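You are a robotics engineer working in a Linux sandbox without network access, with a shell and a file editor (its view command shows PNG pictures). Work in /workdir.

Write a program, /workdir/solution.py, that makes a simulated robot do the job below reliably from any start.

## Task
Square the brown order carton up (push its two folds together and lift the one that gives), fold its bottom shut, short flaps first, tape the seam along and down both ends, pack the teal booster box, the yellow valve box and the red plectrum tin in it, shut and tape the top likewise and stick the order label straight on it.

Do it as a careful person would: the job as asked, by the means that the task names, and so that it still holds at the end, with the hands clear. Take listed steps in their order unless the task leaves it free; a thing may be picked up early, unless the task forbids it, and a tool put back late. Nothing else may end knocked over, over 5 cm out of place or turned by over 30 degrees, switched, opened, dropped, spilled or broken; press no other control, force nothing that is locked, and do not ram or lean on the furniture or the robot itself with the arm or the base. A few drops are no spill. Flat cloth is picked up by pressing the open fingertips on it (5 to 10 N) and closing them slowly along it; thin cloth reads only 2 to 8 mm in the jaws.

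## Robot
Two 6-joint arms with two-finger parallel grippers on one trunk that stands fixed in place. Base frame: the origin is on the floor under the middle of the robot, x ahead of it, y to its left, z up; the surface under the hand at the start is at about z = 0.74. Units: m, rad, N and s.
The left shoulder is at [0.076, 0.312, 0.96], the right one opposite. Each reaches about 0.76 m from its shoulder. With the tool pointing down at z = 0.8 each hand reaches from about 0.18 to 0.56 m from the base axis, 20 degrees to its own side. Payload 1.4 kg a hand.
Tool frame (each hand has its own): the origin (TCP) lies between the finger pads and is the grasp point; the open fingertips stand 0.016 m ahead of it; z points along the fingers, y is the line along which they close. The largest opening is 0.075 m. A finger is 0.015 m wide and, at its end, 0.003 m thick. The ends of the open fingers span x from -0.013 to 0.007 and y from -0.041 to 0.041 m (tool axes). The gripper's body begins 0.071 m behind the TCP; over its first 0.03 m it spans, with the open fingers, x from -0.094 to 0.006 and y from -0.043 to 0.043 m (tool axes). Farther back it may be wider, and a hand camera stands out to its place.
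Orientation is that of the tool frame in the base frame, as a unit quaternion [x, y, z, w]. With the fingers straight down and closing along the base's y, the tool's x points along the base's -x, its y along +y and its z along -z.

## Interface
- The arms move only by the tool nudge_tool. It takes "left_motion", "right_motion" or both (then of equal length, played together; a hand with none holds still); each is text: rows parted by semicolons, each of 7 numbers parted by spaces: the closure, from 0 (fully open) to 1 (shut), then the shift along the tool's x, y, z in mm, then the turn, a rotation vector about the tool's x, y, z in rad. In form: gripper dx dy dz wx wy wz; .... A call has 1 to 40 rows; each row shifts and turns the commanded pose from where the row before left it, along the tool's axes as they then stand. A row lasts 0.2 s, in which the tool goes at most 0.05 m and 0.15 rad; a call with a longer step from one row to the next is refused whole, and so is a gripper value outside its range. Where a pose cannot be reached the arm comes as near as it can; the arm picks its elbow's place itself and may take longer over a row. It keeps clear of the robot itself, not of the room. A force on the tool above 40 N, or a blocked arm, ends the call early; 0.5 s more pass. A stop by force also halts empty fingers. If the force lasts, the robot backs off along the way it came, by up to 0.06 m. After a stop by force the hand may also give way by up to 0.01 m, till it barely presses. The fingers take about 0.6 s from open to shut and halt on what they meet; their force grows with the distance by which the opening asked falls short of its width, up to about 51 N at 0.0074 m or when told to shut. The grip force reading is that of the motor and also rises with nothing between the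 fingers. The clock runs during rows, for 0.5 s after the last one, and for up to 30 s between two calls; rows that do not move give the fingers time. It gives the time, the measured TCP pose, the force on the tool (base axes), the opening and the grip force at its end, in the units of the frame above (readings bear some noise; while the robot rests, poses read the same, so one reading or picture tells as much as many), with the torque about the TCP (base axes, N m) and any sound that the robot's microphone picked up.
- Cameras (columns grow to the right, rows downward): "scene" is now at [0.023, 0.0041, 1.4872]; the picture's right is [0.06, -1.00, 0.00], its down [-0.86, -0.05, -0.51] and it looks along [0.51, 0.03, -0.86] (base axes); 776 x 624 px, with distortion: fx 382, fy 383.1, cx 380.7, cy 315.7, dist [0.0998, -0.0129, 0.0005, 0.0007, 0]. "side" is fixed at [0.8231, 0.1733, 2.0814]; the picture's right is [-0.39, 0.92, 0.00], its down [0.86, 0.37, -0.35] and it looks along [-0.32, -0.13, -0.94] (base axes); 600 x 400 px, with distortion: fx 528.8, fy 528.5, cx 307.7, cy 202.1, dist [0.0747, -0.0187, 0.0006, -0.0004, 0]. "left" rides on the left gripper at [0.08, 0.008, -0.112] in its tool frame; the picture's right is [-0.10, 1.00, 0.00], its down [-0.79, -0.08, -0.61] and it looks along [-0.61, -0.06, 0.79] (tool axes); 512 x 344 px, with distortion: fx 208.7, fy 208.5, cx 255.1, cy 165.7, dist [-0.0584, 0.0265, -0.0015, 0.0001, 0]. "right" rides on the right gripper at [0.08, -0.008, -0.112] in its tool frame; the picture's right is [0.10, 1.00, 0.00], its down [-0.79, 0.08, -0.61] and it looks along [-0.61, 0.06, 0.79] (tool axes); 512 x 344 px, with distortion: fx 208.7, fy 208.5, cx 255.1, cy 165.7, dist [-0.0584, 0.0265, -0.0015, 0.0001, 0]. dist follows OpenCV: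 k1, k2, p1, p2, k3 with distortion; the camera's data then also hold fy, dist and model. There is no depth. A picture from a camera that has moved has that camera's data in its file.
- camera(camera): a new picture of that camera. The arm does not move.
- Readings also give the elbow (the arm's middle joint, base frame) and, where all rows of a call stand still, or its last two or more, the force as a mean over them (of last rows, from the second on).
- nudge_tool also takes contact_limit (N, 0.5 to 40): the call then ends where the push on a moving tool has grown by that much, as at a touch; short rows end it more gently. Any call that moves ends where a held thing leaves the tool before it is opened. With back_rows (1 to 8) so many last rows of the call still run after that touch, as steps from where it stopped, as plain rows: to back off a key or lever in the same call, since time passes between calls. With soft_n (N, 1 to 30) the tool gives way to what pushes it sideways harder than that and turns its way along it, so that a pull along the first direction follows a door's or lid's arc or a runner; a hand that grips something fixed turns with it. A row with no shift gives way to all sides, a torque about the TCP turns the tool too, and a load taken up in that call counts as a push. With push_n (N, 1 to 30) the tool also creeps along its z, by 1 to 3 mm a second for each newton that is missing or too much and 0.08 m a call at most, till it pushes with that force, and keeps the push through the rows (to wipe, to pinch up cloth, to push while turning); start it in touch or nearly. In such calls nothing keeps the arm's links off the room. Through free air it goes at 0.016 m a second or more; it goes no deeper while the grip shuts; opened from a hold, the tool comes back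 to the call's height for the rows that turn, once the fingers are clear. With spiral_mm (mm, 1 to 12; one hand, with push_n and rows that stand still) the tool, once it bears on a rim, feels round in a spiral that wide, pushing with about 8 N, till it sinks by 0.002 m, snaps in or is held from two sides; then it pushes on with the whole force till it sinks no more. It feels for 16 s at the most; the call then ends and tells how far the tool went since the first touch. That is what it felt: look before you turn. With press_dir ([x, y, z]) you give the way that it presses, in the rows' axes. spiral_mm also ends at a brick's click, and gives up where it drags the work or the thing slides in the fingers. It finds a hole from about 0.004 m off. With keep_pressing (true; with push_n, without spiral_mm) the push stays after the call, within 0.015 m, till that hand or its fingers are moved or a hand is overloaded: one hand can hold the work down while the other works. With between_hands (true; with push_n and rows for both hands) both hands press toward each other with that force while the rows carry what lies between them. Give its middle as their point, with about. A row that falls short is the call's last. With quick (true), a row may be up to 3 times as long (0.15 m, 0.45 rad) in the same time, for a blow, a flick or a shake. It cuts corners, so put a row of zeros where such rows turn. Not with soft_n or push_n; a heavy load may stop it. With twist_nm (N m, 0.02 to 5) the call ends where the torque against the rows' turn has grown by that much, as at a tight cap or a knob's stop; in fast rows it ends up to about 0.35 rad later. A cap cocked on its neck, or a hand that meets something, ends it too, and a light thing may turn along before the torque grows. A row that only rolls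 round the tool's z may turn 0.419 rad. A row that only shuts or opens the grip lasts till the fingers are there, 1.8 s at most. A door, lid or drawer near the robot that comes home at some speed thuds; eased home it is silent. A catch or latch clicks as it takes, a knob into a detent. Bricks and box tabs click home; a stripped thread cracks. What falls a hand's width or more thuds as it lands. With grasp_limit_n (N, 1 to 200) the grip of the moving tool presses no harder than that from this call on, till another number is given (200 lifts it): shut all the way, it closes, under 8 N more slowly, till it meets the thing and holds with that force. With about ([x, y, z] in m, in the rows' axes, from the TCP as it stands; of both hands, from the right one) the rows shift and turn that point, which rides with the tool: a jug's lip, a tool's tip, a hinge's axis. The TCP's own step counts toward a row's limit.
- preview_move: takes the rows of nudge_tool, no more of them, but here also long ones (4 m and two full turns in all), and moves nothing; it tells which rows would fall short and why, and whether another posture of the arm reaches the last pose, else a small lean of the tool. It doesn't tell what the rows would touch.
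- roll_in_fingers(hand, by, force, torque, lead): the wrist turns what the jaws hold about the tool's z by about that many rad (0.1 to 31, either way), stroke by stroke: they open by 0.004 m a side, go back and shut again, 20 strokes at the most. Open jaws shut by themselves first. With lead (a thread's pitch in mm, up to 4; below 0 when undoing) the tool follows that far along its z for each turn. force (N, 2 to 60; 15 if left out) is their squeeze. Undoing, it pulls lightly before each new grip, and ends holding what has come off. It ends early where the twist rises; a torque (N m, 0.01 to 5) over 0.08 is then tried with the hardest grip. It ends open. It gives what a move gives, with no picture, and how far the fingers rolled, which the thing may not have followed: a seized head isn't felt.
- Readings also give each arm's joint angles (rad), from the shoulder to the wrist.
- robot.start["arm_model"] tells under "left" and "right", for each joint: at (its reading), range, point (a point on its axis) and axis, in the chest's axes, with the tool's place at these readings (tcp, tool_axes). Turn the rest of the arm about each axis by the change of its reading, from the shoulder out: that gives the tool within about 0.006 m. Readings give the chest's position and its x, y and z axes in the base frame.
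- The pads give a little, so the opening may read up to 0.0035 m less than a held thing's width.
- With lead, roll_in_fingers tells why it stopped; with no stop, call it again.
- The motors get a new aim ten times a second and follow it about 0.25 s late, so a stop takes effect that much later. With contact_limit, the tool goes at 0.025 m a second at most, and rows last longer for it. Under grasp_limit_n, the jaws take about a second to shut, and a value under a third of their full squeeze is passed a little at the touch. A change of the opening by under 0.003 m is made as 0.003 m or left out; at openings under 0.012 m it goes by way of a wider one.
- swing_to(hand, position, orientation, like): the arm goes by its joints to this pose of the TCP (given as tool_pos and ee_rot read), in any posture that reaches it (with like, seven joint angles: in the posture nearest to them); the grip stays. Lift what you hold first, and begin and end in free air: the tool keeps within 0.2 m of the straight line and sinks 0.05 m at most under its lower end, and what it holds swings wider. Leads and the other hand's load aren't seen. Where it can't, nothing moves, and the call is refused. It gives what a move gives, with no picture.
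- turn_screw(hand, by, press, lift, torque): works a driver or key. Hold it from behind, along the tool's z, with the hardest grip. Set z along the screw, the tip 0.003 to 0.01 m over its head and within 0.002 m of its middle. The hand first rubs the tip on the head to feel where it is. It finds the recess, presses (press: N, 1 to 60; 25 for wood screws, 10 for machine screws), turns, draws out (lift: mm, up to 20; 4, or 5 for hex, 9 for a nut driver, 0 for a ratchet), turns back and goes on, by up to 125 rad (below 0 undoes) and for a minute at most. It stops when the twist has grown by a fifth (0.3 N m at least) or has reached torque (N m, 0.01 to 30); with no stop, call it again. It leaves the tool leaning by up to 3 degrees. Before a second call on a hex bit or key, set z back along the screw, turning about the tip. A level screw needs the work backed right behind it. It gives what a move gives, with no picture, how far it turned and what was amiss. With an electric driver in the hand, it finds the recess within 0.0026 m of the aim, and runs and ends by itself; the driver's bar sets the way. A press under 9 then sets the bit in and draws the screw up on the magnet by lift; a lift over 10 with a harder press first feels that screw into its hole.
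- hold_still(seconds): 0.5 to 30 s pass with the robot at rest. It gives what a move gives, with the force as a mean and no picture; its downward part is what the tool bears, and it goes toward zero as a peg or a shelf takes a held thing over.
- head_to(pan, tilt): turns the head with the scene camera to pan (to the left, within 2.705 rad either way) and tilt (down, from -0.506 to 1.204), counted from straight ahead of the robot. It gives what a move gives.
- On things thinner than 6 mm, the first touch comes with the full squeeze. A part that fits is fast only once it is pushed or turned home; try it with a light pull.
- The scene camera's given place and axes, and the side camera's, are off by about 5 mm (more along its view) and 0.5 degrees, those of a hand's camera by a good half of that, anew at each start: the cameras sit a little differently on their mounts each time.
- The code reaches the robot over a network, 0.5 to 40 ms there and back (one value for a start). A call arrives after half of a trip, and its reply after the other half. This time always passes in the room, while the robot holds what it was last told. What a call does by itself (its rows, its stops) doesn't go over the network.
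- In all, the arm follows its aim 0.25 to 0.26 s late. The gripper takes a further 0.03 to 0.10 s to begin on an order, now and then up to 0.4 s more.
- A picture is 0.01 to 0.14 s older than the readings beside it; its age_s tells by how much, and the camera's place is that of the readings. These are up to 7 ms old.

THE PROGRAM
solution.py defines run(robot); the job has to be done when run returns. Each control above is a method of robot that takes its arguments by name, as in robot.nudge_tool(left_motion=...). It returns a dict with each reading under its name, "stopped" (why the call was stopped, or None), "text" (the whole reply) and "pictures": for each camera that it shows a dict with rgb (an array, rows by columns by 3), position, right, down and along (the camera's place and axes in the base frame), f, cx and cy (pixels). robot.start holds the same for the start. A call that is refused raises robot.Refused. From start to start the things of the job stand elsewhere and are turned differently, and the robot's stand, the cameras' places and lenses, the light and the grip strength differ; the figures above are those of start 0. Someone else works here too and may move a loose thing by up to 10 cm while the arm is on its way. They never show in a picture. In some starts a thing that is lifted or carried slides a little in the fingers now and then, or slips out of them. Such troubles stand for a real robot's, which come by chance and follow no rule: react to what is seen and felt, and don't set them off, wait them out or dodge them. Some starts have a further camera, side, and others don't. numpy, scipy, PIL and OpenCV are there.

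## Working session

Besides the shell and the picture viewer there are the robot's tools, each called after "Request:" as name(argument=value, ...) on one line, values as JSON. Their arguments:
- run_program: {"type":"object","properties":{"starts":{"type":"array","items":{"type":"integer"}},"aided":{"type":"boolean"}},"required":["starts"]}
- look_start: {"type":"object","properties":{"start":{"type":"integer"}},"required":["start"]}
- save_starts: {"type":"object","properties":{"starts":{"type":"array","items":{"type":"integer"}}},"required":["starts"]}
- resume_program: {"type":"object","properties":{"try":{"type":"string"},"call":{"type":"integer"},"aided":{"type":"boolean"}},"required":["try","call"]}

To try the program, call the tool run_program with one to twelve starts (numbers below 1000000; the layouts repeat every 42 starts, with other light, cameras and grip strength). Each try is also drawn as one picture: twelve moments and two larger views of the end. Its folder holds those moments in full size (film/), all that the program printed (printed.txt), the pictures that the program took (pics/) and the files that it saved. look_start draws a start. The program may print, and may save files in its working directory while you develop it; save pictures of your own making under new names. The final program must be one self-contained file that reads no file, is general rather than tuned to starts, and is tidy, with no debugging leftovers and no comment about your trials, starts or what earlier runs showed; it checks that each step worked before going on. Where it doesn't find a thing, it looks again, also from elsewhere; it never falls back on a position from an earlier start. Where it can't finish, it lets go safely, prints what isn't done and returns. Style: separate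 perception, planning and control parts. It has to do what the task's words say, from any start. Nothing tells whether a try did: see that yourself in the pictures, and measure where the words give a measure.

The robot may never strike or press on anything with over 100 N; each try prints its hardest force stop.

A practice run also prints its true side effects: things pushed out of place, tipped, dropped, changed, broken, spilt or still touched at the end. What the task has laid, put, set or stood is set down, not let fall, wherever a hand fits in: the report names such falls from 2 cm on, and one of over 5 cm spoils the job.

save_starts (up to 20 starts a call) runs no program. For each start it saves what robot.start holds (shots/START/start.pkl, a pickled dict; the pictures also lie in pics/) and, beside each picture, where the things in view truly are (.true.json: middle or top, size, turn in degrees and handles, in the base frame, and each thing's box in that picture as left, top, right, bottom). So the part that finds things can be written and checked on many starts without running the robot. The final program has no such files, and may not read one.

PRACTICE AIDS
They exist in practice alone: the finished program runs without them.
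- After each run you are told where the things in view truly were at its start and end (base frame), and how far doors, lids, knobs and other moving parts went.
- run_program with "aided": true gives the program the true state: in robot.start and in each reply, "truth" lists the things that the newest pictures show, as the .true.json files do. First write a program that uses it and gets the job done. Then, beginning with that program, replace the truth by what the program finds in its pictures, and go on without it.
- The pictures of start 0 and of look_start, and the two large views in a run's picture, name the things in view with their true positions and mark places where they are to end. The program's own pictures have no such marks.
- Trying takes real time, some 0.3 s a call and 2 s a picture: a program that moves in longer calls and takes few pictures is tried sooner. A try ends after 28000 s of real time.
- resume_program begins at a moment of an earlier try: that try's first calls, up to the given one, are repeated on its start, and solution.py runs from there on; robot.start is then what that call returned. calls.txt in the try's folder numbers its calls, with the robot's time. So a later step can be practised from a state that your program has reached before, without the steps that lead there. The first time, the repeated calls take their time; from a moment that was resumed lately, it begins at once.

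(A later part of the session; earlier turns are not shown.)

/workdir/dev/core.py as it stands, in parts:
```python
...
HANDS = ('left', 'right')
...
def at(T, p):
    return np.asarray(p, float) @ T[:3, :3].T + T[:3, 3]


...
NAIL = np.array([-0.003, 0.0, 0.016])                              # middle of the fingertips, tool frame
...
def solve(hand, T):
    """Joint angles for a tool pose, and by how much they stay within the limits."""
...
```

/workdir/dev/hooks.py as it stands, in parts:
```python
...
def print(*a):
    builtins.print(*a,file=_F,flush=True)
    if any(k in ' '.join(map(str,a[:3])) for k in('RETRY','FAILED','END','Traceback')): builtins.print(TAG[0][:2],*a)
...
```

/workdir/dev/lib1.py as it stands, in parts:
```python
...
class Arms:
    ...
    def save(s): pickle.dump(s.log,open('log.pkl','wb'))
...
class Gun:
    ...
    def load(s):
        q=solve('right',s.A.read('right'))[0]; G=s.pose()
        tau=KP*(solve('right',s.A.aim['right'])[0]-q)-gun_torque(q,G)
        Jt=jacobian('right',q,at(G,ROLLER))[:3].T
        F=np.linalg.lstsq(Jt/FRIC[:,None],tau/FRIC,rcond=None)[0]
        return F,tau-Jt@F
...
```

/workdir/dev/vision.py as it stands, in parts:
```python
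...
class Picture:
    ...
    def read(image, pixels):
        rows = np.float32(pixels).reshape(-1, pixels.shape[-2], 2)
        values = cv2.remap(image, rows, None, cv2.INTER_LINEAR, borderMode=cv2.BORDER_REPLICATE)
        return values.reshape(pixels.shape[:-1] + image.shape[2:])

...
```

```bash
cd /workdir; cat dev/hooks.py dev/things.py dev/mk3.py; ls old
```

```text
import pickle, time, traceback
np.set_printoptions(precision=3, suppress=True, linewidth=200)
import builtins
_F=open('detail.txt','w')
def print(*a):
    builtins.print(*a,file=_F,flush=True)
    if any(k in ' '.join(map(str,a[:3])) for k in('RETRY','FAILED','END','Traceback')): builtins.print(TAG[0][:2],*a)
LOG=[]; TAG=['']; JOB=[None]
def _logged(f):
    def g(s,*a,**k):
        if f.__name__=='_play':
            for h,p in a[0].items():
                m=min(p,key=lambda g:solve(h,g.T)[1]); q,v=solve(h,m.T)
                if v<0: print('  ! reach',h,round(v,3),q,'t',s.state['t'])
        try: return f(s,*a,**k)
        finally:
            extra=s.state['stopped'] or s.state['text'].split('t: ')[0]
            if extra: print('  !',s.state['t'],extra[:200])
            LOG.append(dict(t=s.state['t'],step=TAG[0],goal={h:(g.T,g.wrench) for h,g in s.goal.items()},aim=dict(s.aim),state={k:v for k,v in s.state.items() if k not in('pictures','truth')}))
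    return g
Arms._play=_logged(Arms._play); Arms.wait=_logged(Arms.wait)
_sw=Arms._swing_by_robot
def _sw2(s,h,T): print('  ! swing_to',h,s.state['t'],apart(s.pose(h),T)); _sw(s,h,T)
Arms._swing_by_robot=_sw2
def truth(rep):
    T={t['name'].replace('brown order carton','C'):t for t in rep.get('truth',[])}
    KNOWN.update({k:v['now'] for k,v in T.items() if 'now' in v})
    return T
KNOWN={}; NOTES=[]; SEEN=[{}]; WHAT=[('',())]
def note(*a): NOTES.extend(round(float(v),3) if np.ndim(v)==0 else v for v in a)
def _shot(s,cam):
    r=s.robot.camera(camera=cam); SEEN[0]=truth(r)
    LOG.append(dict(t=s.arms.state['t'],tag=TAG[0],what=WHAT[0][0],args=WHAT[0][1],cam=cam,mount=s.mounts[cam],misread={h:(m.angles,m.shift) for h,m in s.arms.misreading.items()},truth=SEEN[0],known=dict(KNOWN),shot=dict(r['pictures'][cam],rgb=cv2.imencode('.png',np.asarray(r['pictures'][cam]['rgb'],np.uint8))[1]),state={k:v for k,v in s.arms.state.items() if k not in('pictures','text','truth')}))
    return r['pictures'][cam]
Eyes._shot=_shot
def mm(v): return (np.array(v)*1000).round().astype(int)
def _report(name,a,r):
    T=SEEN[0]; c=T.get('C'); g=T.get('red tape gun'); out=[]
    if name=='tube':
        out=[mm(r[0][:2,3]),round(yaw_of(r[0])),'a',round(r[1])]
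        if c: out+=['err',mm(r[0][:2,3]-c['centre'][:2]),round(yaw_of(r[0])-c['yaw'],1),KNOWN.get('C left wall')]
    elif name=='carton':
        out=[mm(r[0][:2,3]),round(yaw_of(r[0])),*[int(v) for d in r[1].values() for v in d.values()]]
        if c: p=at(inv(r[0]),c['centre']); out+=['err',mm([p[0],abs(p[1])-.0768]),round(wrap(yaw_of(r[0])-c['yaw'],180),1),c['tilt'],flapstr(T)]
    elif name in('gun','gun_at_hand'):
        out=[mm(r[:3,3]),round(yaw_of(r))]
        if g: out+=['err',mm(r[:3,3]-g['handles'][0][:3]),round(wrap(yaw_of(r)-g['yaw']))]
    elif name=='held_gun':
        out=[mm(at(r,ROLLER)-at(a[0],ROLLER))]
        if g: out+=['err',mm(at(r,ROLLER)-at(true_gun(g,r),ROLLER))]
    elif name in('item','item_at_hand','label','label_at_hand'):
        t=T.get(a[0] if name[0]=='i' else 'order label'); out=[mm(r[:3,3]),round(yaw_of(r))]
        if t: out+=['err',mm(r[:3,3]-t['centre']),round(wrap(yaw_of(r)-t['yaw']-90*(name[0]=='l'),180))]
    elif name=='label_on': out=[mm(r[:2,3]),round(yaw_of(r),1)]
    elif name=='room': out=[r.edge,r.fence]
    elif name=='misreading': out=[a[0]]
    elif name=='carton_has_moved' and not r and not(NOTES[0]>.012): return
    else: out=[r]
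    if name in('tube','carton'): out+=['sup',round(JOB[0].eyes.last.support,2)]
    line=' '.join(map(str,out+NOTES))
    if line[:14]!=SEEN[-1].get(name): print('   >',name,JOB[0].arms.state['t'],line)
    SEEN[-1][name]=line[:14]
SEEN.append({})
def _watched(name):
    f=getattr(Eyes,name)
    def g(s,*a):
        WHAT[0]=(name,a if name!='misreading' else ()); NOTES.clear()
        try: r=f(s,*a)
        except Failed as e: print('   >',name,'FAILED',e,NOTES); raise
        try: _report(name,a,r)
        except Exception as e: print('   report error',name,repr(e))
        return r
    setattr(Eyes,name,g)
for _n in [n for n in vars(Eyes) if n[0]!='_' and n not in('look','TILT','sight')]: _watched(_n)
def say(*a): print('  ',*[round(float(v),4) if isinstance(v,float) else v for v in a])
def flapstr(T): return ' '.join('%s%s=%.0f'%(k.split()[1][0],k.split()[2][0],v['now']) for k,v in sorted(T.items()) if k.startswith('C ') and 'now' in v and abs(v['now'])>2.5 and k not in('C back wall','C right wall'))
def peek(tag,cam='scene'):
    A=JOB[0].arms; T={}
    if any(p in TAG[0] for p in PEEK): T=truth(A.robot.camera(camera=cam))
    c=T.get('C',{})
    print('  ',tag,A.state['t'],*([c.get('centre'),c.get('yaw'),c.get('tilt'),flapstr(T)] if T else []),'miss',*[(A.miss(h)*1000).round().astype(int) for h in HANDS],'F',*[A.force(h).round().astype(int) for h in HANDS]); return T
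def true_gun(g,G):
    h=np.array(g['handles'][0][:3]); d=np.array(g['centre'])-h
    z=G[:3,2]-unit(d)*(G[:3,2]@unit(d)); R=axes(z,x=d)@turn(Z,-np.degrees(np.arctan2(.017,.094)))
    return pose(h,R)
class Previewing:
    def __init__(s,r): s.r=r
    def __getattr__(s,k): return getattr(s.r,k)
    def preview_move(s,**k):
        r=s.r.preview_move(**k); t=r['text']
        if 'short' in t: print('  PV',JOB[0].arms.state['t'],re.sub(r'row (\d+)(, \d+)*',r'row \1',t)[:130].replace('\n',' | '))
        return r
def gpeek(tag,lane):
    A=JOB[0].arms; F=np.array([lane.travel,lane.across,Z]); G=A.pose('right')@inv(lane.grip); T={}
    if any(p in TAG[0] for p in PEEK): T=truth(A.robot.camera(camera='scene'))
    g=T.get('red tape gun'); c=T.get('C',{}); lam=lambda G:round(np.degrees(np.arctan2(-G[:3,0]@lane.travel,-G[2,0]))); more=[]
    if g:
        Gt=true_gun(g,G); more=['true',(F@(at(Gt,ROLLER)-lane.top)*1000).round().astype(int),lam(Gt)]
    if c: more+=[(F@(np.array(c['centre'])-lane.top)*1000).round().astype(int)[:2],c['yaw']]
    print('  ',tag,A.state['t'],(F@(at(G,ROLLER)-lane.top-lane.ahead*lane.travel-lane.higher*Z)*1000).round().astype(int),lam(G),'F',(F@A.force('right',at(inv(lane.grip),ROLLER))).round(1),'L',(F@A.force('left')).round().astype(int),*more,*re.findall('heard: (.*)',A.state['text']))
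def fpeek(tag,plan):
    A=JOB[0].arms; T={}; I=inv(shifted(plan.C,plan.level*Z))
    if any(p in TAG[0] for p in PEEK):
        T=truth(A.robot.camera(camera='scene'))
    c=T.get('C',{})
    print('  ',tag,A.state['t'],*([(at(I,c['centre'])*1000).round(),c.get('yaw'),c.get('tilt'),flapstr(T)] if T else []),*[x for h in HANDS for x in (h[0].upper(),(at(I,A.tip(h))*1000).round().astype(int),(I[:3,:3]@A.miss(h)*1000).round().astype(int),(I[:3,:3]@A.force(h)).round().astype(int))])
def ipeek(cam='left'):
    J=JOB[0]; T=truth(J.arms.robot.camera(camera=cam))
    for k,t in T.items():
        if k.endswith(('box','tin','order label')):
            p=at(inv(J.carton),t['centre'])
            if abs(p[1])<.12: print('     ',k,(p*1000).round(),round(wrap(t['yaw']-yaw_of(J.carton),180)),t['tilt'],t['foot_top_z'])
def freeze(o):
    if isinstance(o,Goal): return ('#Goal',o.T,o.wrench)
    if isinstance(o,dict): return {k:freeze(v) for k,v in o.items()}
    if isinstance(o,Misreading): return ('#Mis',o.__dict__)
    if isinstance(o,Room): return ('#Room',o.edge,o.clutter.astype(np.float16),o.fence)
    return o
def thaw(o):
    if isinstance(o,dict): return {k:thaw(v) for k,v in o.items()}
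    if isinstance(o,tuple) and len(o) and isinstance(o[0],str) and o[0]=='#Goal': return Goal(o[1],o[2][:3],ZERO,o[2][3:])
    if isinstance(o,tuple) and len(o) and isinstance(o[0],str) and o[0]=='#Room': return Room(o[1],o[2].astype(float),o[3])
    if isinstance(o,tuple) and len(o) and isinstance(o[0],str) and o[0]=='#Mis': m=Misreading('left'); m.__dict__.update(o[1]); return m
    return o
SKIP=('robot','state','arms','eyes','last')
def snapshot(job): return pickle.dumps([freeze({k:v for k,v in o.__dict__.items() if k not in SKIP}) for o in (job,job.arms,job.eyes)])
def run(robot):
    job=Job(Previewing(robot)); JOB[0]=job; first=0
    if RESUME:
        _,first,snap=min(RESUME,key=lambda r:abs(r[0]-robot.start['t']))
        for o,d in zip((job,job.arms,job.eyes),pickle.loads(snap)): o.__dict__.update(thaw(d))
    if REPLAN: job.spot=plan_work_spot(job.crowded_room()); print('spot',job.spot[:2,3],yaw_of(job.spot))
    t0=time.time()
    try:
        for i,(name,step) in list(enumerate(job.steps()))[first:LAST+1]:
            if 'experiment' in globals() and i==LAST: TAG[0]='exp'; experiment(job); return
            TAG[0]='%d:%s'%(i,name); print(TAG[0],job.arms.state['t'],'real %.0f'%(time.time()-t0))
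            LOG.append(dict(t=job.arms.state['t'],index=i,snap=snapshot(job)))
            job.attempt(step)
        LOG.append(dict(t=job.arms.state['t'],index=i+1,snap=snapshot(job)))
        print('END',job.arms.state['t'],'real %.0f'%(time.time()-t0))
    except Failed as e: print('FAILED',TAG[0],e)
    except Exception: print(traceback.format_exc()[-900:])
    finally: pickle.dump(LOG,open('log.pkl','wb'))


# ======================================================================================
# The things of the job
# ======================================================================================
# The carton's frame lies on the table, x along the long walls. Its origin is under the middle of the
# carton, or of the lower long wall while the carton is still flat or lies as a tube.
LENGTH, WIDTH, HEIGHT, FLAP, BOARD = 0.22, 0.15, 0.10, 0.075, 0.0035
END, FLANK = LENGTH / 2 + BOARD, WIDTH / 2 + BOARD         # from the middle to the outer faces
BOTTOM_UP, UPRIGHT = 0.1775, 0.105                         # height of the upper long flaps' hinges
FLOOR = 0.008                                              # height of the upright carton's floor

# The gun's frame is in the middle of its handle, x towards its head, z up while it lies on the table.
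GUN_LEVEL, GUN_WEIGHT = TABLE + 0.029, 4.0
GUN_BALANCE = np.array([0.11, 0.01, 0.0])
ROLL, ROLL_RADIUS = np.array([0.1295, 0.026, 0.0]), 0.0535
ROLLER, ROLLER_RADIUS = np.array([0.2355, -0.0335, 0.0]), 0.012
TAILS = {BOTTOM_UP: 0.055, UPRIGHT: 0.04}                  # of tape down each end wall: the two tapes must not meet

# Items and label have their frames in their middles, x along their length (away from the robot, for the label).
ITEMS = {'red plectrum tin': np.array([0.085, 0.052, 0.022]),
         'teal booster box': np.array([0.105, 0.055, 0.042]),
         'yellow valve box': np.array([0.100, 0.040, 0.040])}
TRAY_LEVEL = TABLE + 0.004
LABEL, LABEL_LEVEL = np.array([0.114, 0.076, 0.0]), TABLE + 0.075
CLEAR = TABLE + BOTTOM_UP + FLAP + 0.02                    # nothing of the job stands this high
"""mk3.py [true] [last=N] [peek=a,b] [from=RUN[_startS]:INDEX] : dev build of solution.py"""
import sys,pickle,glob
o=dict(a.split('=') if '=' in a else (a,1) for a in sys.argv[1:]); extra='RESUME=None\n'
R=[]
for item in o.get('from','').split(',') if 'from' in o else []:
    run,i=item.split(':'); d=glob.glob('/workdir/runs/%s'%run) or glob.glob('/workdir/runs/%s*'%run); assert len(d)==1,d; d=d[0]
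    l=[l for l in pickle.load(open(d+'/log.pkl','rb')) if l.get('index')==int(i)][0]
    calls=[c.split() for c in open(d+'/calls.txt') if c[0].isdigit()]
    c=min([c for c in calls if c[3]!='camera'],key=lambda c:abs(float(c[1])-l['t']))
    R.append((l['t'],int(i),l['snap'])); print('resume',d.split('/')[-1],'call',c[0],c[1],l['t'])
extra='RESUME=%r\n'%R
extra+='REPLAN=%s\n'%('replan' in o)
extra+='PREVIEW=%s\n'%('pv' in o)
extra+='LAST=%s; PEEK=%r\n'%(o.get('last',99),[p for p in o.get('peek','').split(',') if p])
parts=['core','things','vision']+(['eyes_true'] if 'true' in o else ['eyes'])+['plan','moves','steps','hooks']
if 'exp' in o: parts.append(o['exp'])
open('/workdir/solution.py','w').write(''.join(open('/workdir/dev/%s.py'%f).read() for f in parts)+extra)
core.py
eyes.py
hooks.py
moves.py
plan.py
steps.py
things.py
vision.py
```

```bash
cd /workdir; sed -n 263,290p dev/steps.py; grep -n "class ShortFlaps" -A28 old/moves.py; grep -n "def fold_short_flaps" -A22 old/steps.py; cat dev/eyes.py; sed -n '/^3:/,/^4:/p' runs/082_start0/detail.txt | cut -c1-200
```

```text
    # ---------------------------------------------------------------- shutting an end
    def fold_short_flaps(self):
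        arms = self.arms
        self.turn_carton(self.crosswise, 0.03, 8)
        plan, angles = ShortFlaps(self.carton, self.level), dict(self.flaps['ends'])
        arms.opening.update(left=0.04, right=0.04)
        self.approach_carton(**plan.clear())
        for hand in sorted((h for h in HANDS if angles[h] < 50), key=angles.get):
            fold = functools.partial(plan.one, hand, angles[other_hand(hand)])
            arms.both([fold(0, off=0.025)], step=0.02)
            arms.both([fold(0, 1), fold(0, 3), fold(25, 3.5), fold(50, 3.5), fold(85, 4)], step=0.008, rest=2)
            peek(hand)
            arms.both([fold(60, off=0.005), fold(25, off=0.02), fold(0, off=0.025)], step=0.02)
            angles[hand] = 50
        arms.both([plan.both(0, off=0.025), plan.both(25, off=0.005)], step=0.02)
        peek('started')
        arms.both([plan.both(50, 3), plan.both(75, 3), plan.both(100, 5), plan.both(140, 6)], step=0.01)
        peek('deep')
        arms.wait(8)
        arms.both([plan.both(90, off=0.005), plan.both(70, off=0.05)], step=0.015)
        arms.move(**plan.clear())
        self.withdraw()
        self.turn_carton(self.spot, 0.015, 5)
        check(min(self.flaps['ends'].values()) > 55, 'a short flap did not stay folded')

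    def fold_long_flaps(self):
        for hand in ('right', 'left'):
            self.slide_carton(self.spot, 0.04, 12)
224:    def fold_short_flaps(self):
225-        arms = self.arms
226-        self.turn_carton(self.crosswise, 0.03, 8)
227-
228-        def press(angle, force=0.0, off=0.0):
229-            return press_short_flaps(self.carton, self.level, angle, force, off)
230-
231-        arms.opening.update(left=0.04, right=0.04)
232-        clear = {h: goal.shifted(0.05 * Z) for h, goal in press(0, off=0.04).items()}
233-        self.approach_carton(**clear)
234-        arms.both([press(0, off=0.03)])
235-        arms.both([press(0, 3), press(25, 3)], step=0.008)
236-        arms.both([press(50, 3), press(75, 3), press(100, 5), press(140, 6)], step=0.01)
237-        peek('deep')
238-        arms.wait(8)
239-        arms.both([press(90, off=0.005), press(70, off=0.05)], step=0.015)
240-        arms.move(**clear)
241-        self.withdraw()
242-        self.look_at_carton()
243-        check(min(self.flaps['ends'].values()) > 55, 'a short flap did not stay folded')
244-
245-    def fold_long_flaps(self):
246-        if self.flaps['flanks']['right'] < 15:


class Eyes:
    """Takes pictures and finds the things in them."""
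    TILT = 1.13

    def __init__(self, robot, arms):
        self.robot, self.arms = robot, arms
        self.mounts, self.last = dict.fromkeys(('scene', 'side', *HANDS), np.eye(4)), None

    def _shot(self, camera):
        return self.robot.camera(camera=camera)['pictures'][camera]

    def _head(self, pan=0.0, tilt=TILT):
        self.robot.head_to(pan=pan, tilt=tilt)

    def look(self, camera='scene', cover=()):
        arms, shot = self.arms, self._shot(camera)
        if camera in HANDS:
            tool = arms.pose(camera)
            return Picture(shot, self.mounts[camera], hand_cover(tool, arms.width(camera)), tool @ inv(arms.reading(camera)))
        return Picture(shot, self.mounts[camera], [*cover, *(part for h in HANDS for part in arm_cover(h, arms.pose(h), arms.width(h)))])

    def _views(self, cover):
        yield self.look(cover=cover)
        for pan in (0.35, -0.35):
            self._head(pan, 0.95)
            picture = self.look(cover=cover)
            self._head()
            yield picture
        with contextlib.suppress(self.robot.Refused, KeyError):
            yield self.look('side', cover)

    def _find(self, what, finder, cover=()):
        """Looks again, and from elsewhere, for as long as the finder fails."""
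        for picture in self._views(cover):
            with contextlib.suppress(Failed):
                return finder(picture)
        raise Failed('the %s is not to be seen' % what)

    def calibrate_head(self):
        self._head()
        self.mounts['scene'] = find_mount(Picture(self._shot('scene')))

    def sight(self, hand):
        """A hand camera's picture with the pose that it is read to have."""
        reading = self.arms.reading(hand)
        return Picture(self._shot(hand), cover=hand_cover(reading, self.arms.width(hand))), reading

    def misreading(self, hand, sights):
        """From that hand's sights of the carton as it was last found."""
        numbers, mount, support = find_misreading(hand, sights, self.last.shape.placed(self.last.pose))
        note(support, numbers[:6].round(1), (numbers[6:] * 1000).round(), (mount[:3, 3] * 1000).round())
        check(support > 0.55, 'the pictures of the %s hand do not agree' % hand)
        self.mounts[hand] = mount
        return Misreading(hand, numbers)

    def room(self, gun):
        """The tray with the items may stand right at the table's left edge."""
        picture = self.look()
        edge, fence = find_table_edge(picture), max(self.item(name, gun)[1, 3] for name in ITEMS) + 0.065
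        return Room(edge, find_clutter(picture, edge), fence)

    # ---------------------------------------------------------------- the carton
    def _carton(self, finder, yaw):
        def sure(picture):
            for spread in (32, 88):
                found = finder(picture, (yaw - spread, yaw + spread + 1, 8))
                if found.support > 0.58:
                    return found
            raise Failed('no carton fits')

        self.last = self._find('carton', sure)
        return self.last

    def tube(self):
        """The lying carton's pose, and the angle that it is opened to."""
        found = self._carton(find_tube, -90)
        return found.pose, found.angles

    def carton(self, level, yaw):
        """The standing carton's pose, and the angles of its upper flaps."""
        found = self._carton(lambda picture, yaws: find_carton(picture, level, yaws), yaw)
        return found.pose, {'ends': dict(zip(HANDS, found.angles[:2])), 'flanks': dict(zip(HANDS, found.angles[2:]))}

    def carton_stands(self):
        picture, yaws = self.look(), (-138, -41, 8)
        return find_carton(picture, BOTTOM_UP, yaws, [OPEN]).evidence > find_tube(picture, yaws).evidence

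    def carton_is_upright(self, yaw):
        """Open at the top it has the same outline as bottom up, but shows no tape."""
        picture = self.look()
        found = find_carton(picture, UPRIGHT, (yaw - 48, yaw + 49, 8), [OPEN])
        note(found.support)
        return found.support > 0.6 and taped_part(picture, found.pose, along_the_seam(BOTTOM_UP), 0.3) < 0.5

    def carton_has_moved(self):
        """Since it was last found, as far as the arms let it be seen."""
        picture, (T, shape, *_) = self.look(), self.last
        found = picture.search([(card_likeness(picture), shape.surface(0.035))], TABLE, *around(T, 0.11, 30))
        with contextlib.suppress(Failed):
            found = picture.adjust(shape, found, (0.01, 0.01, 0.0005, 0.1, 0.1, 4))
        note(*apart(found, T), *picture.judge(shape.placed(found)), *picture.judge(shape.placed(T)))
        return not near(found, T, 0.012, 5) and picture.judge(shape.placed(found))[0] > picture.judge(shape.placed(T))[0] + 10

    def seam_is_taped(self, C, level):
        """The head sees the top and the near end."""
        picture = self.look()
        down_the_end = [(-END, level - down) for down in (0.012, 0.02, 0.028)]
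        return taped_part(picture, C, along_the_seam(level), 0.2) > 0.9 and taped_part(picture, C, down_the_end, 0.09) > 0.5

    # ---------------------------------------------------------------- the tape gun
    def gun(self):
        return self._find('tape gun', lambda picture: find_gun(picture, (*ANYWHERE, (-180, 180, 10)), FROM_THE_HEAD))

    def gun_at_hand(self, expected):
        return find_gun(self.look('right'), around(expected), FROM_THE_HAND)

    def held_gun(self, expected, shape, level):
        """With its roller at this height."""
        picture, roller = Picture(self._shot('scene'), self.mounts['scene']), pose(at(expected, ROLLER))
        about_roller = inv(roller) @ expected
        roller[2, 3], shape = level, shape.placed(about_roller)
        found = picture.adjust(shape, roller, (0.006, 0.006, 0.0003, 1, 1, 1), picture.colour('red', 'orange'), (6, 4, 2.5, 1.5, 1, 0.7))
        note(picture.judge(shape.placed(found))[1])
        check(picture.judge(shape.placed(found))[1] > 0.4, 'the tape gun is not held as it should be')
        return found @ about_roller

    # ---------------------------------------------------------------- the items
    def item(self, name, gun, *carton):
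        """Outside the carton. The gun is left out too, for its red."""
        cover = [at(gun, corners((-0.07, -0.03, -0.03), (0.19, 0.09, 0.03)))]
        cover += [at(C, corners((-END, -FLANK, 0), (END, FLANK, UPRIGHT + FLAP))) for C in carton]
        return self._find(name, lambda picture: find_item(picture, name, (*ANYWHERE, (-90, 90, 15)), FROM_THE_HEAD), cover)

    def item_at_hand(self, name, expected):
        return find_item(self.look('left'), name, around(expected), FROM_THE_HAND)

    def item_is_inside(self, name, C):
        picture, cell = self.look('left'), 0.005
        floor = at(C, level_grid(np.arange(-0.1, 0.1, cell), np.arange(-0.065, 0.066, cell), 0.035))
        area = (picture.sample(picture.colour(name.split()[0]) * picture.free, floor) > 0).sum() * cell ** 2
        note(area / ITEMS[name][:2].prod())
        return area > 0.15 * ITEMS[name][:2].prod()

    # ---------------------------------------------------------------- the label
    def label(self):
        return self._find('order label', lambda picture: find_label(picture, (*ANYWHERE, (-70, 71, 10)), FROM_THE_HEAD))

    def label_at_hand(self, expected):
        return find_label(self.look('right'), around(expected, 0.024, 12), FROM_THE_HAND)

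    def label_is_gone(self, label):
        picture = self.look('right')
        note(picture.share(picture.colour('white'), at(label, LABEL_SHAPE.surface(0.01))))
        return picture.share(picture.colour('white'), at(label, LABEL_SHAPE.surface(0.01))) < 0

    def label_on(self, C):
        """Its pose in the carton's frame."""
        level = TABLE + UPRIGHT + BOARD / 2
        return inv(C) @ self._find('label on the carton', lambda picture: find_coloured(
            picture, LABEL_SHAPE, LABEL_TOPS[:1], ('white',), level, around(C, 0.07, 45), FROM_THE_HEAD))
3:folding the short flaps of the bottom 215.6 real 440
  ! reach left -0.03 [ 0.062  0.472  1.173  1.566  0.63  -1.657] t 215.6
   left 232.2 [0.334, 0.01, 0.866] -96.0 90 bb=-5 lb=79 lw=89 rb=3 miss [-1 -5  2] [0 0 0] F [ 0  0 -5] [ 0  1 -1]
   right 239.7 [0.335, 0.006, 0.866] -95.0 90 bb=-5 lb=39 lw=89 rb=75 miss [-1 -2 -2] [-1  3  6] F [0 1 1] [ 1  0 -6]
   started 243.8 [0.336, 0.01, 0.866] -95.0 90 bb=-5 lb=39 lw=87 rb=37 miss [-4 -2 -5] [1 2 2] F [0 1 1] [ 0  0 -1]
   deep 247.0 [0.336, 0.009, 0.866] -95.0 90 bb=-5 lb=151 lw=88 rb=148 miss [-3  4 -4] [-4 -6 -1] F [ 0  4 -4] [ 0 -4 -5]
  ! reach left -0.03 [ 0.062  0.472  1.173  1.566  0.63  -1.657] t 257.9
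   > carton 264.3 [412   0] -95 102 93 -3 0 err [-2  0] -0.3 90 lb=96 lw=88 rb=93 sup 0.84
   turned 283.4 [0.38, -0.054, 0.867] -31.0 90 bb=-5 lb=96 lw=87 rb=93 miss [-2  0  1] [-4  1  1] F [ 1 -1 -2] [ 1  0 -2]
   > carton 290.0 [422  10] -31 96 96 0 0 err [-3  1] -0.1 90 bb=-5 lb=96 lw=87 sup 0.79
4:folding the long flaps of the bottom 290.0 real 555
```

```bash
cd /workdir; for s in 2 3 7 10 17 20 31 41 1 4 11; do echo == $s; grep -B1 -A6 '^3:' runs/082_start$s/detail.txt | cut -c1-170 | head -7; done
```

```text
== 2
   > carton 354.2 [402  42] -95 0 0 -3 0 err [-1  2] -0.6 90 lw=89 sup 0.88
3:folding the short flaps of the bottom 354.2 real 728
  ! reach left -0.029 [-0.058  0.363  1.34   1.565  0.618 -1.809] t 354.2
   left 371.1 [0.346, 0.013, 0.866] -52.0 90 bb=-10 lb=5 lw=49 miss [1 6 2] [4 0 2] F [ 0 -2 -8] [0 0 0]
   right 378.8 [0.363, 0.057, 0.866] -51.0 90 bb=-6 bt=3 fb=-6 ft=-3 lw=49 rb=4 miss [-1 -6  1] [11  9 25] F [0 1 0] [  1   2 -10]
   started 382.8 [0.35, 0.015, 0.88] -59.0 96 bb=-6 fb=-4 lw=67 rb=-3 miss [ 0  4 -1] [0 0 0] F [ 1 -2 -2] [ 0  0 -1]
   deep 386.1 [0.358, 0.043, 0.866] -43.0 90 bb=-12 bt=4 fb=-9 ft=-3 lb=12 lw=34 rb=9 miss [-5  9 24] [19 15 45] F [  3   2 -19] [  2  -2 -18]
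== 3
   > carton 196.0 [399  37] -94 3 0 -3 0 err [0 2] -0.6 90 lw=88 sup 0.89
3:folding the short flaps of the bottom 196.0 real 409
  ! reach left -0.014 [-0.041  0.346  1.358  1.55   0.624 -1.751] t 196.0
   right 212.7 [0.321, 0.065, 0.866] -51.0 90 bb=-5 lw=49 rb=7 miss [ 1  0 -1] [-2 -8 -5] F [0 0 0] [ 0  1 -4]
   left 220.3 [0.305, -0.006, 0.866] -38.0 90 bb=-5 lb=4 lw=47 miss [-9  7 -5] [5 5 4] F [ 1 -1 -5] [-1 -1  1]
   started 224.3 [0.311, 0.015, 0.866] -46.0 90 bb=-4 lw=62 miss [ 0 -1  2] [1 2 4] F [ 1  0 -1] [ 0  0 -1]
   deep 227.5 [0.316, 0.056, 0.866] -40.0 90 bb=-11 bt=7 ft=-7 lb=5 lw=38 rb=8 rt=-4 miss [10 -1 59] [ 3 -7 19] F [  8  -1 -32] [  1  -2 -12]
== 7
   > carton 211.2 [404   1] -95 0 0 -3 0 err [-2  2] 0.0 90 lw=88 sup 0.86
3:folding the short flaps of the bottom 211.2 real 458
   left 230.1 [0.348, -0.028, 0.866] -52.0 90 bb=-9 lb=5 lw=49 miss [2 3 9] [ 2  2 -2] F [ 1 -2 -8] [0 0 0]
   right 237.7 [0.363, 0.02, 0.866] -52.0 90 bb=-5 bt=4 fb=-6 ft=-3 lw=48 rb=4 miss [-1 -4 -1] [11  7 27] F [0 1 1] [  1   2 -11]
   started 241.7 [0.352, -0.023, 0.881] -60.0 96 bb=-5 fb=-4 lw=65 miss [-1  2 -1] [ 0 -1  2] F [ 0 -1  0] [ 1  1 -2]
   deep 245.1 [0.362, 0.004, 0.866] -44.0 90 bb=-10 fb=-8 ft=-3 lb=10 lw=31 rb=8 miss [-9 12 22] [23 12 46] F [  3   2 -17] [  1  -3 -19]
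   > carton 263.8 [ 317 -269] -78 -6 3 3 0 err [-22   3] 0.6 90 bb=-4 sup 0.63
== 10
   > carton 216.5 [436 -95] -99 0 0 -3 0 err [-2  1] 0.1 90 bb=-8 sup 0.87
3:folding the short flaps of the bottom 216.5 real 490
   left 233.5 [0.379, -0.126, 0.866] -56.0 90 bb=-9 lb=5 lw=49 miss [-3  5 -3] [ 1  1 -1] F [ 0 -1 -5] [0 0 0]
   right 241.0 [0.401, -0.078, 0.866] -56.0 90 bb=-8 bt=4 fb=-7 ft=-4 lw=49 rb=4 miss [ 0 -4  1] [13  4 19] F [0 1 0] [  1   2 -11]
   started 244.9 [0.387, -0.12, 0.883] -66.0 97 bb=-8 fb=-5 lw=62 miss [-2 -4  7] [-1  1 -1] F [ 0  0 -1] [ 0  0 -1]
   deep 248.2 [0.391, -0.091, 0.866] -51.0 90 bb=-12 fb=-5 lb=7 lw=27 rb=14 miss [10 14 20] [16 13 35] F [  1   2 -12] [  2  -4 -18]
   > carton FAILED the carton is not to be seen []
== 17
   > carton 215.5 [403  11] -95 0 0 -3 0 err [-2  2] -0.9 90 lw=88 sup 0.87
3:folding the short flaps of the bottom 215.5 real 479
   left 231.8 [0.348, -0.023, 0.866] -52.0 90 bb=-8 lb=5 lw=48 miss [-3  3 -4] [3 1 1] F [ 1 -1 -4] [-1  0  0]
   right 239.5 [0.36, 0.02, 0.866] -50.0 90 bb=-6 bt=4 fb=-7 ft=-3 lw=52 rb=5 miss [ 0 -4  1] [10  7 25] F [0 1 1] [  1   3 -11]
   started 243.5 [0.345, -0.026, 0.88] -56.0 96 bb=-6 fb=-5 lw=66 miss [-1 -1 -1] [-1  0  2] F [1 0 0] [ 1  1 -2]
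   deep 246.9 [0.357, 0.012, 0.866] -46.0 90 bb=-10 bt=4 fb=-8 ft=-5 lb=11 lw=35 rb=10 miss [-9 10 23] [15 16 46] F [  4   2 -17] [  3  -2 -20]
  ! 257.6 stopped in row 5 (right hand): the held thing left the tool; the commanded pose is now the measured one
== 20
   > carton 211.6 [409 -15] -95 0 0 -3 0 err [-1  2] -0.2 90 lw=88 sup 0.87
3:folding the short flaps of the bottom 211.6 real 444
   left 229.1 [0.352, -0.045, 0.866] -54.0 90 bb=-7 lb=6 lw=49 miss [-5  6 -3] [ 0  1 -2] F [ 0 -1 -5] [0 0 0]
   right 236.7 [0.37, -0.003, 0.866] -53.0 90 bb=-6 bt=4 fb=-6 ft=-3 lw=52 rb=4 miss [ 0 -3 -1] [14  7 24] F [0 1 1] [  1   2 -11]
   started 240.8 [0.35, -0.048, 0.884] -59.0 97 bb=-6 fb=-4 lw=67 miss [0 0 0] [-1  0  4] F [ 0  0 -1] [ 1  1 -2]
   deep 244.1 [0.364, -0.013, 0.866] -48.0 90 bb=-11 bt=4 fb=-8 ft=-5 lb=11 lw=34 rb=10 miss [-6 12 24] [17 14 44] F [  3   1 -16] [  3  -2 -19]
   > carton FAILED the carton is not to be seen []
== 31
   > carton 217.0 [424 -13] -101 3 0 -3 0 err [-3  2] -0.2 90 lw=88 sup 0.89
3:folding the short flaps of the bottom 217.0 real 439
  ! reach left -0.053 [ 0.087  0.573  1.032  1.589  0.605 -1.759] t 217.0
   right 233.1 [0.344, 0.025, 0.866] -55.0 90 bb=-5 lw=46 rb=6 miss [-1 -2 -5] [-2 -9 -6] F [0 1 2] [ 0  1 -4]
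   left 240.7 [0.329, -0.036, 0.866] -49.0 90 bb=-9 bt=-5 ft=4 lb=5 lw=49 miss [-4 -3 26] [4 3 3] F [  2  -3 -15] [-1 -1  1]
   started 244.6 [0.34, -0.018, 0.866] -56.0 90 bb=-4 lw=70 miss [ 3 -4  8] [3 1 4] F [ 0  0 -2] [ 0  1 -2]
   deep 247.8 [0.349, 0.053, 0.866] -60.0 91 bt=12 lw=43 rb=4 rt=-6 miss [31  5 40] [  5 -12  14] F [  1   1 -17] [ -1  -2 -11]
== 41
   > carton 216.2 [473 -28] -105 3 0 -3 0 err [-2  2] -0.1 90  sup 0.88
3:folding the short flaps of the bottom 216.2 real 452
   > carton 216.2 [472 -28] -105 3 0 -3 0 err [-2  2] -0.1 90  sup 0.87
  ! reach left -0.094 [ 0.103  0.807  0.662  1.63   0.57  -1.851] t 216.2
   > carton_has_moved 226.9 False 0.02 17.517 14.087 0.508 61.974 0.885
  ! reach left -0.017 [ 0.111  0.788  0.766  1.553  0.575 -1.837] t 226.9
   right 233.1 [0.394, 0.016, 0.866] -60.0 90 bb=-6 lw=46 rb=6 miss [-1 -2  6] [-2 -9 -7] F [ 1 -1 -1] [ 0  1 -3]
== 1
   > carton 278.1 [414 -45] -94 0 0 -3 0 err [-3  2] -0.5 90  sup 0.84
3:folding the short flaps of the bottom 278.1 real 583
   > carton 278.1 [414 -45] -95 0 0 -3 0 err [-3  2] -0.6 90  sup 0.84
   left 297.5 [0.335, -0.036, 0.867] -92.0 90 bb=-6 lb=78 lw=88 miss [ 0 -6  4] [ 0  1 -1] F [ 0  0 -5] [0 0 1]
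   right 305.3 [0.346, -0.041, 0.866] -89.0 90 bb=-8 lb=39 lw=85 rb=71 miss [-1  1 -3] [ 1  2 10] F [0 0 0] [ 1  1 -8]
   started 309.5 [0.347, -0.041, 0.866] -89.0 90 bb=-7 lb=39 lw=85 rb=35 miss [-2 -2  4] [-1  4  1] F [ 0  0 -1] [ 0 -1  1]
   deep 312.9 [0.346, -0.036, 0.866] -90.0 90 bb=-7 lb=147 lw=87 rb=155 miss [-3  9 -3] [-2 -2 -3] F [ 1  3 -4] [ 0 -4 -3]
== 4
   > carton 244.3 [ 416 -104] -93 0 0 -3 0 err [10  1] 0.2 90 bb=-8 sup 0.84
3:folding the short flaps of the bottom 244.3 real 523
  ! reach right -0.054 [-0.245  0.307  1.421  1.59   0.618 -1.912] t 244.3
   left 262.6 [0.339, -0.098, 0.867] -95.0 90 bb=-8 lb=77 lw=92 miss [ 1 -4  5] [0 3 0] F [ 0  0 -5] [0 0 0]
   right 270.3 [0.34, -0.102, 0.866] -95.0 90 bb=-8 lb=38 lw=92 rb=79 miss [ 1 -1  3] [-1  3  2] F [ 0 -1 -1] [ 1  0 -6]
   started 274.3 [0.34, -0.102, 0.866] -95.0 90 bb=-8 lb=38 lw=92 rb=39 miss [-2 -3  4] [-1  3  0] F [ 0  0 -1] [ 0 -1  0]
   deep 277.6 [0.341, -0.102, 0.866] -95.0 90 bb=-8 lb=145 lw=92 rb=148 miss [1 3 3] [-5 -4 -3] F [ 0  4 -6] [ 0 -4 -4]
== 11
   > carton 258.8 [391  -9] -90 0 3 -3 0 err [-1  2] 0.3 90 lw=89 sup 0.86
3:folding the short flaps of the bottom 258.8 real 523
   left 277.5 [0.311, -0.008, 0.866] -88.0 90 bb=-7 lb=78 lw=88 miss [ 0 -6  5] [-1 -1 -2] F [ 0  1 -5] [0 0 0]
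   right 285.1 [0.323, -0.012, 0.866] -83.0 90 bb=-10 lb=39 lw=84 rb=67 miss [-1  1 -2] [ 2  0 13] F [0 0 1] [  1   2 -10]
   started 289.1 [0.323, -0.011, 0.866] -84.0 90 bb=-7 lb=39 lw=84 rb=33 miss [-2 -1  3] [-2  2 -1] F [ 0  0 -1] [ 0 -1  0]
   deep 292.4 [0.324, -0.012, 0.866] -85.0 90 bb=-7 lb=144 lw=87 rb=151 miss [-1  4  1] [-3 -4 -2] F [ 0  4 -5] [ 0 -4 -4]
   > carton 311.0 [401  -8] -86 84 99 -6 0 err [-2  0] -0.5 90 lb=98 lw=87 rb=99 sup 0.81
```

```bash
cd /workdir; python3 - <<'E'
import pickle,numpy as np
exec(''.join(open('dev/%s.py'%f).read() for f in ['core','things','vision','eyes','plan','moves']))
np.set_printoptions(precision=3,suppress=True,linewidth=200)
for s in (3,7,0,11):
  try: L=pickle.load(open('runs/082_start%d/log.pkl'%s,'rb'))
  except Exception as e: print(s,'nolog'); continue
  print(s)
  n=0
  for l in L:
    if l.get('step','').startswith('3:') and 'goal' in l:
        n+=1
        if n>3: break
        for h in HANDS:
            T=l['goal'][h][0]; st=l['state']; R=Rotation.from_quat(st[h+'_ee_rot']).as_matrix()
            print(l['t'],h,at(T,NAIL),'z',T[:3,2],'y',T[:3,1],'read z',R[:,2],solve(h,T)[0])
E
grep -n "def press_short_flaps" -A12 old/moves.py
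```

```text
3
206.8 left [0.409 0.19  1.022] z [-0.032 -0.814 -0.581] y [ 0.997 -0.064  0.034] read z [-0.002 -0.799 -0.601] [-0.041  0.346  1.358  1.55   0.624 -1.751]
206.8 right [ 0.389 -0.116  1.022] z [ 0.052  0.807 -0.588] y [-0.998  0.064  0.   ] read z [ 0.035  0.797 -0.603] [ 0.186  0.117  1.652  1.045  0.67  -1.161]
208.5 left [0.408 0.175 0.932] z [-0.052 -0.807 -0.588] y [ 0.998 -0.064 -0.   ] read z [-0.026 -0.797 -0.604] [ 0.005  0.373  1.675  1.173  0.631 -1.67 ]
208.5 right [ 0.39  -0.101  0.973] z [ 0.052  0.807 -0.588] y [-0.998  0.064  0.   ] read z [ 0.034  0.796 -0.604] [ 0.23   0.13   1.841  0.791  0.685 -1.095]
212.7 left [0.406 0.15  0.932] z [-0.052 -0.807 -0.588] y [ 0.998 -0.064 -0.   ] read z [-0.019 -0.794 -0.607] [ 0.076  0.344  1.714  1.067  0.628 -1.551]
212.7 right [ 0.395 -0.022  0.924] z [ 0.033  0.508 -0.861] y [-0.998  0.064  0.   ] read z [ 0.011  0.459 -0.889] [ 0.587  0.4    1.539  0.859  1.153 -0.847]
7
224.1 left [0.418 0.154 1.022] z [-0.07  -0.806 -0.588] y [ 0.996 -0.087 -0.   ] read z [-0.054 -0.795 -0.604] [ 0.063  0.394  1.286  1.495  0.629 -1.612]
224.1 right [ 0.391 -0.152  1.022] z [ 0.07   0.806 -0.588] y [-0.996  0.087  0.   ] read z [ 0.039  0.798 -0.602] [ 0.079  0.126  1.634  1.159  0.647 -1.294]
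225.8 left [0.416 0.139 0.973] z [-0.07  -0.806 -0.588] y [ 0.996 -0.087 -0.   ] read z [-0.061 -0.799 -0.598] [ 0.103  0.371  1.516  1.231  0.629 -1.543]
225.8 right [ 0.392 -0.137  0.932] z [ 0.07   0.806 -0.588] y [-0.996  0.087  0.   ] read z [ 0.034  0.804 -0.594] [ 0.124  0.165  1.955  0.741  0.658 -1.221]
230.1 left [0.409 0.06  0.924] z [-0.044 -0.508 -0.861] y [ 0.996 -0.087 -0.   ] read z [-0.003 -0.511 -0.859] [ 0.476  0.436  1.476  1.008  1.08  -1.126]
230.1 right [ 0.395 -0.112  0.932] z [ 0.07   0.806 -0.588] y [-0.996  0.087  0.   ] read z [ 0.048  0.799 -0.599] [ 0.198  0.167  1.961  0.644  0.682 -1.108]
0 nolog
11 nolog
112:def press_short_flaps(C, level, angle, force=0.0, off=0.0):
113-    pitch, along = np.interp(angle, (0, 25, 100, 140), (50, 55, 62, 72)), np.interp(angle, (75, 125), (0.055, 0.045))
114-    goals = {}
115-    for hand, out in ENDS.items():
116-        place, normal = on_flap(C, level, out, angle, along, off)
117-        goals[hand] = touch(place, eased(hand, place, pointing(-direction(C, out), pitch), margin=0.15), -force * normal)
118-    return goals
119-
120-
121-class LongFlap:
122-    """One hand folds the long flap on its side, the other stands against the opposite side, just above its hinge if
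123-    the flap there is still upright. Each pushes along the line from its wrist to its tip, in which the arm is stiffest.
124-    The packed boxes keep the near short flap from being creased deeply, so it springs up and would jam the first long
```

```bash
cd /workdir; ls runs/082_start3/pics | head -80 | tr '\n' ' '; ls runs/082_start3/film; grep -n . runs/082_start3/calls.txt | awk '$2>190 && $2<235' | cut -c1-80 | head -40
```

```text
000_left.json 000_left.png 000_right.json 000_right.png 000_scene.json 000_scene.png 000_side.json 000_side.png 005_scene.json 005_scene.png 006_scene.json 006_scene.png 007_scene.json 007_scene.png 008_scene.json 008_scene.png 009_scene.json 009_scene.png 010_scene.json 010_scene.png 011_scene.json 011_scene.png 012_scene.json 012_scene.png 017_left.json 017_left.png 022_left.json 022_left.png 026_left.json 026_left.png 031_left.json 031_left.png 036_left.json 036_left.png 040_left.json 040_left.png 045_scene.json 045_scene.png 046_scene.json 046_scene.png 051_right.json 051_right.png 056_right.json 056_right.png 060_right.json 060_right.png 065_right.json 065_right.png 070_right.json 070_right.png 074_right.json 074_right.png 079_scene.json 079_scene.png 080_scene.json 080_scene.png 084_scene.json 084_scene.png 098_scene.json 098_scene.png 101_scene.json 101_scene.png 104_scene.json 104_scene.png 107_scene.json 107_scene.png 110_scene.json 110_scene.png 113_scene.json 113_scene.png 116_scene.json 116_scene.png 119_scene.json 119_scene.png 122_scene.json 122_scene.png 125_scene.json 125_scene.png 137_scene.json 137_scene.png 00_0s.png
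01_36s.png
02_120s.png
03_147s.png
04_224s.png
05_285s.png
06_360s.png
07_429s.png
08_464s.png
09_486s.png
10_520s.png
11_561s.png
148:148 190.1 s preview_move
149:149 196.0 s nudge_tool
150:150 196.1 s camera
151:151 198.7 s camera
152:152 201.8 s preview_move
153:153 206.8 s nudge_tool
154:154 206.8 s camera
155:155 206.9 s preview_move
156:156 208.5 s nudge_tool
157:157 208.6 s preview_move
158:158 212.7 s nudge_tool
159:159 212.7 s camera
160:160 212.8 s preview_move
161:161 214.7 s nudge_tool
162:162 214.8 s preview_move
163:163 216.1 s nudge_tool
164:164 216.2 s preview_move
165:165 220.3 s nudge_tool
166:166 220.3 s camera
167:167 220.4 s preview_move
168:168 222.3 s nudge_tool
169:169 222.4 s preview_move
170:170 224.3 s nudge_tool
171:171 224.3 s camera
172:172 224.4 s preview_move
173:173 227.5 s nudge_tool
174:174 227.5 s camera
```

```bash
cd /workdir; python3 - <<'E'
from PIL import Image
a=[Image.open('runs/082_start3/pics/%d_scene.png'%n).crop((180,120,600,440)) for n in (154,159)]
W=Image.new('RGB',(840,320)); [W.paste(x,(420*i,0)) for i,x in enumerate(a)]; W.resize((1260,480)).save('tmp/a.png')
E
```

```text
Traceback (most recent call last):
  File "<stdin>", line 2, in <module>
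FileNotFoundError: [Errno 2] No such file or directory: 'runs/082_start3/pics/154_scene.png'
```

View /workdir/tmp/a.png

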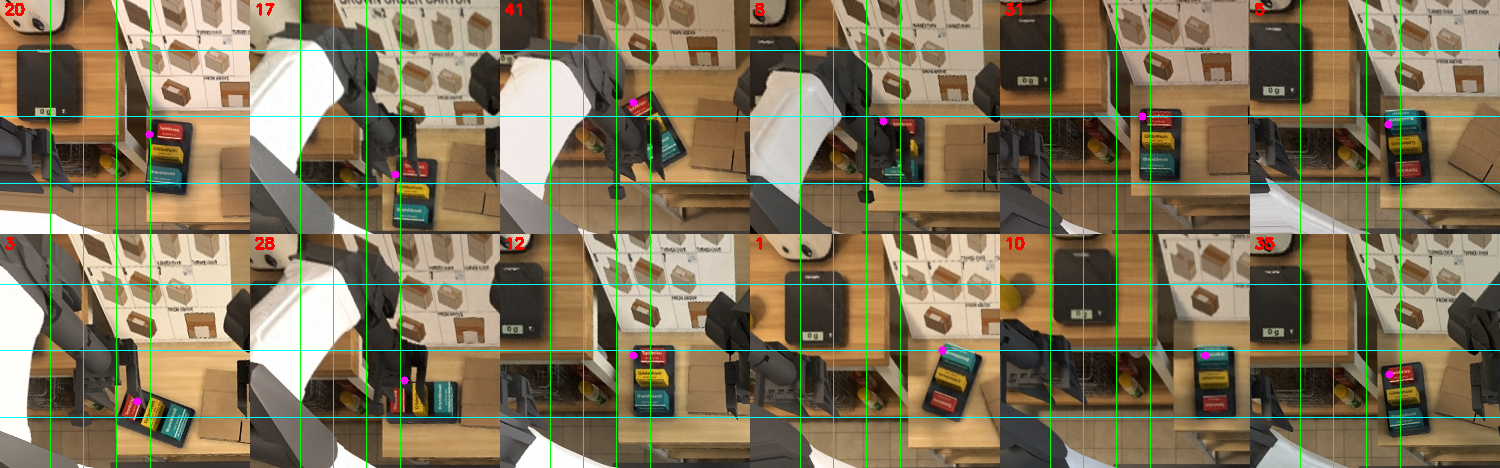

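```bash
cd /workdir; ls runs/082_start3/pics | grep png | sed -n 36,60p | tr '\n' ' '; python3 - <<'E'
from PIL import Image
import glob
fs=sorted(glob.glob('runs/082_start3/pics/*_scene.png'))
fs=[f for f in fs if 150<=int(f.split('/')[-1][:3])<=175]; print(fs)
a=[Image.open(f).crop((180,120,600,440)) for f in fs[1:4]]
W=Image.new('RGB',(1260,320)); [W.paste(x,(420*i,0)) for i,x in enumerate(a)]; W.save('tmp/a.png')
E
```

```text
116_scene.png 119_scene.png 122_scene.png 125_scene.png 137_scene.png 146_scene.png 147_scene.png 148_scene.png 151_scene.png 156_right.png 168_scene.png 169_scene.png 172_scene.png 177_scene.png 184_scene.png 189_scene.png 192_scene.png 205_scene.png 207_scene.png 210_scene.png 212_side.png 222_scene.png 224_scene.png 227_scene.png 229_side.png ['runs/082_start3/pics/151_scene.png', 'runs/082_start3/pics/168_scene.png', 'runs/082_start3/pics/169_scene.png', 'runs/082_start3/pics/172_scene.png']
```

View /workdir/tmp/a.png

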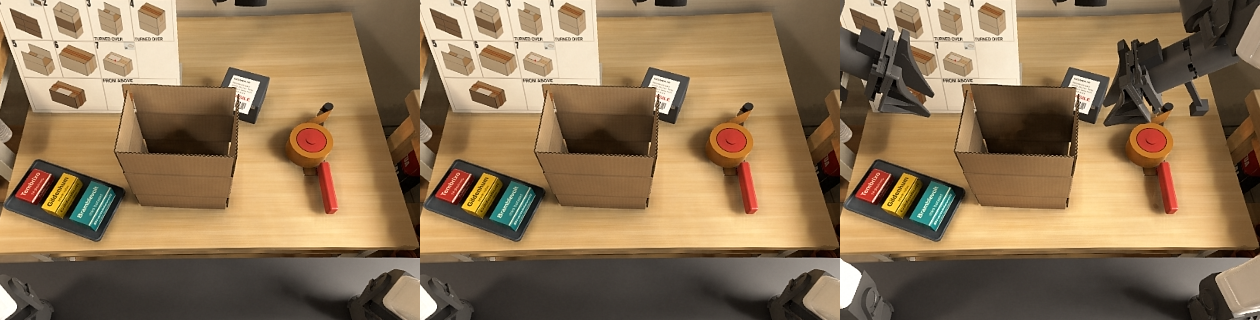

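```bash
cd /workdir; python3 - <<'E'
from PIL import Image
a=[Image.open('runs/082_start3/pics/%d_scene.png'%n).crop((180,120,600,440)) for n in (177,184,189)]
W=Image.new('RGB',(1260,320)); [W.paste(x,(420*i,0)) for i,x in enumerate(a)]; W.save('tmp/a.png')
E
```

```text
(no output)
```

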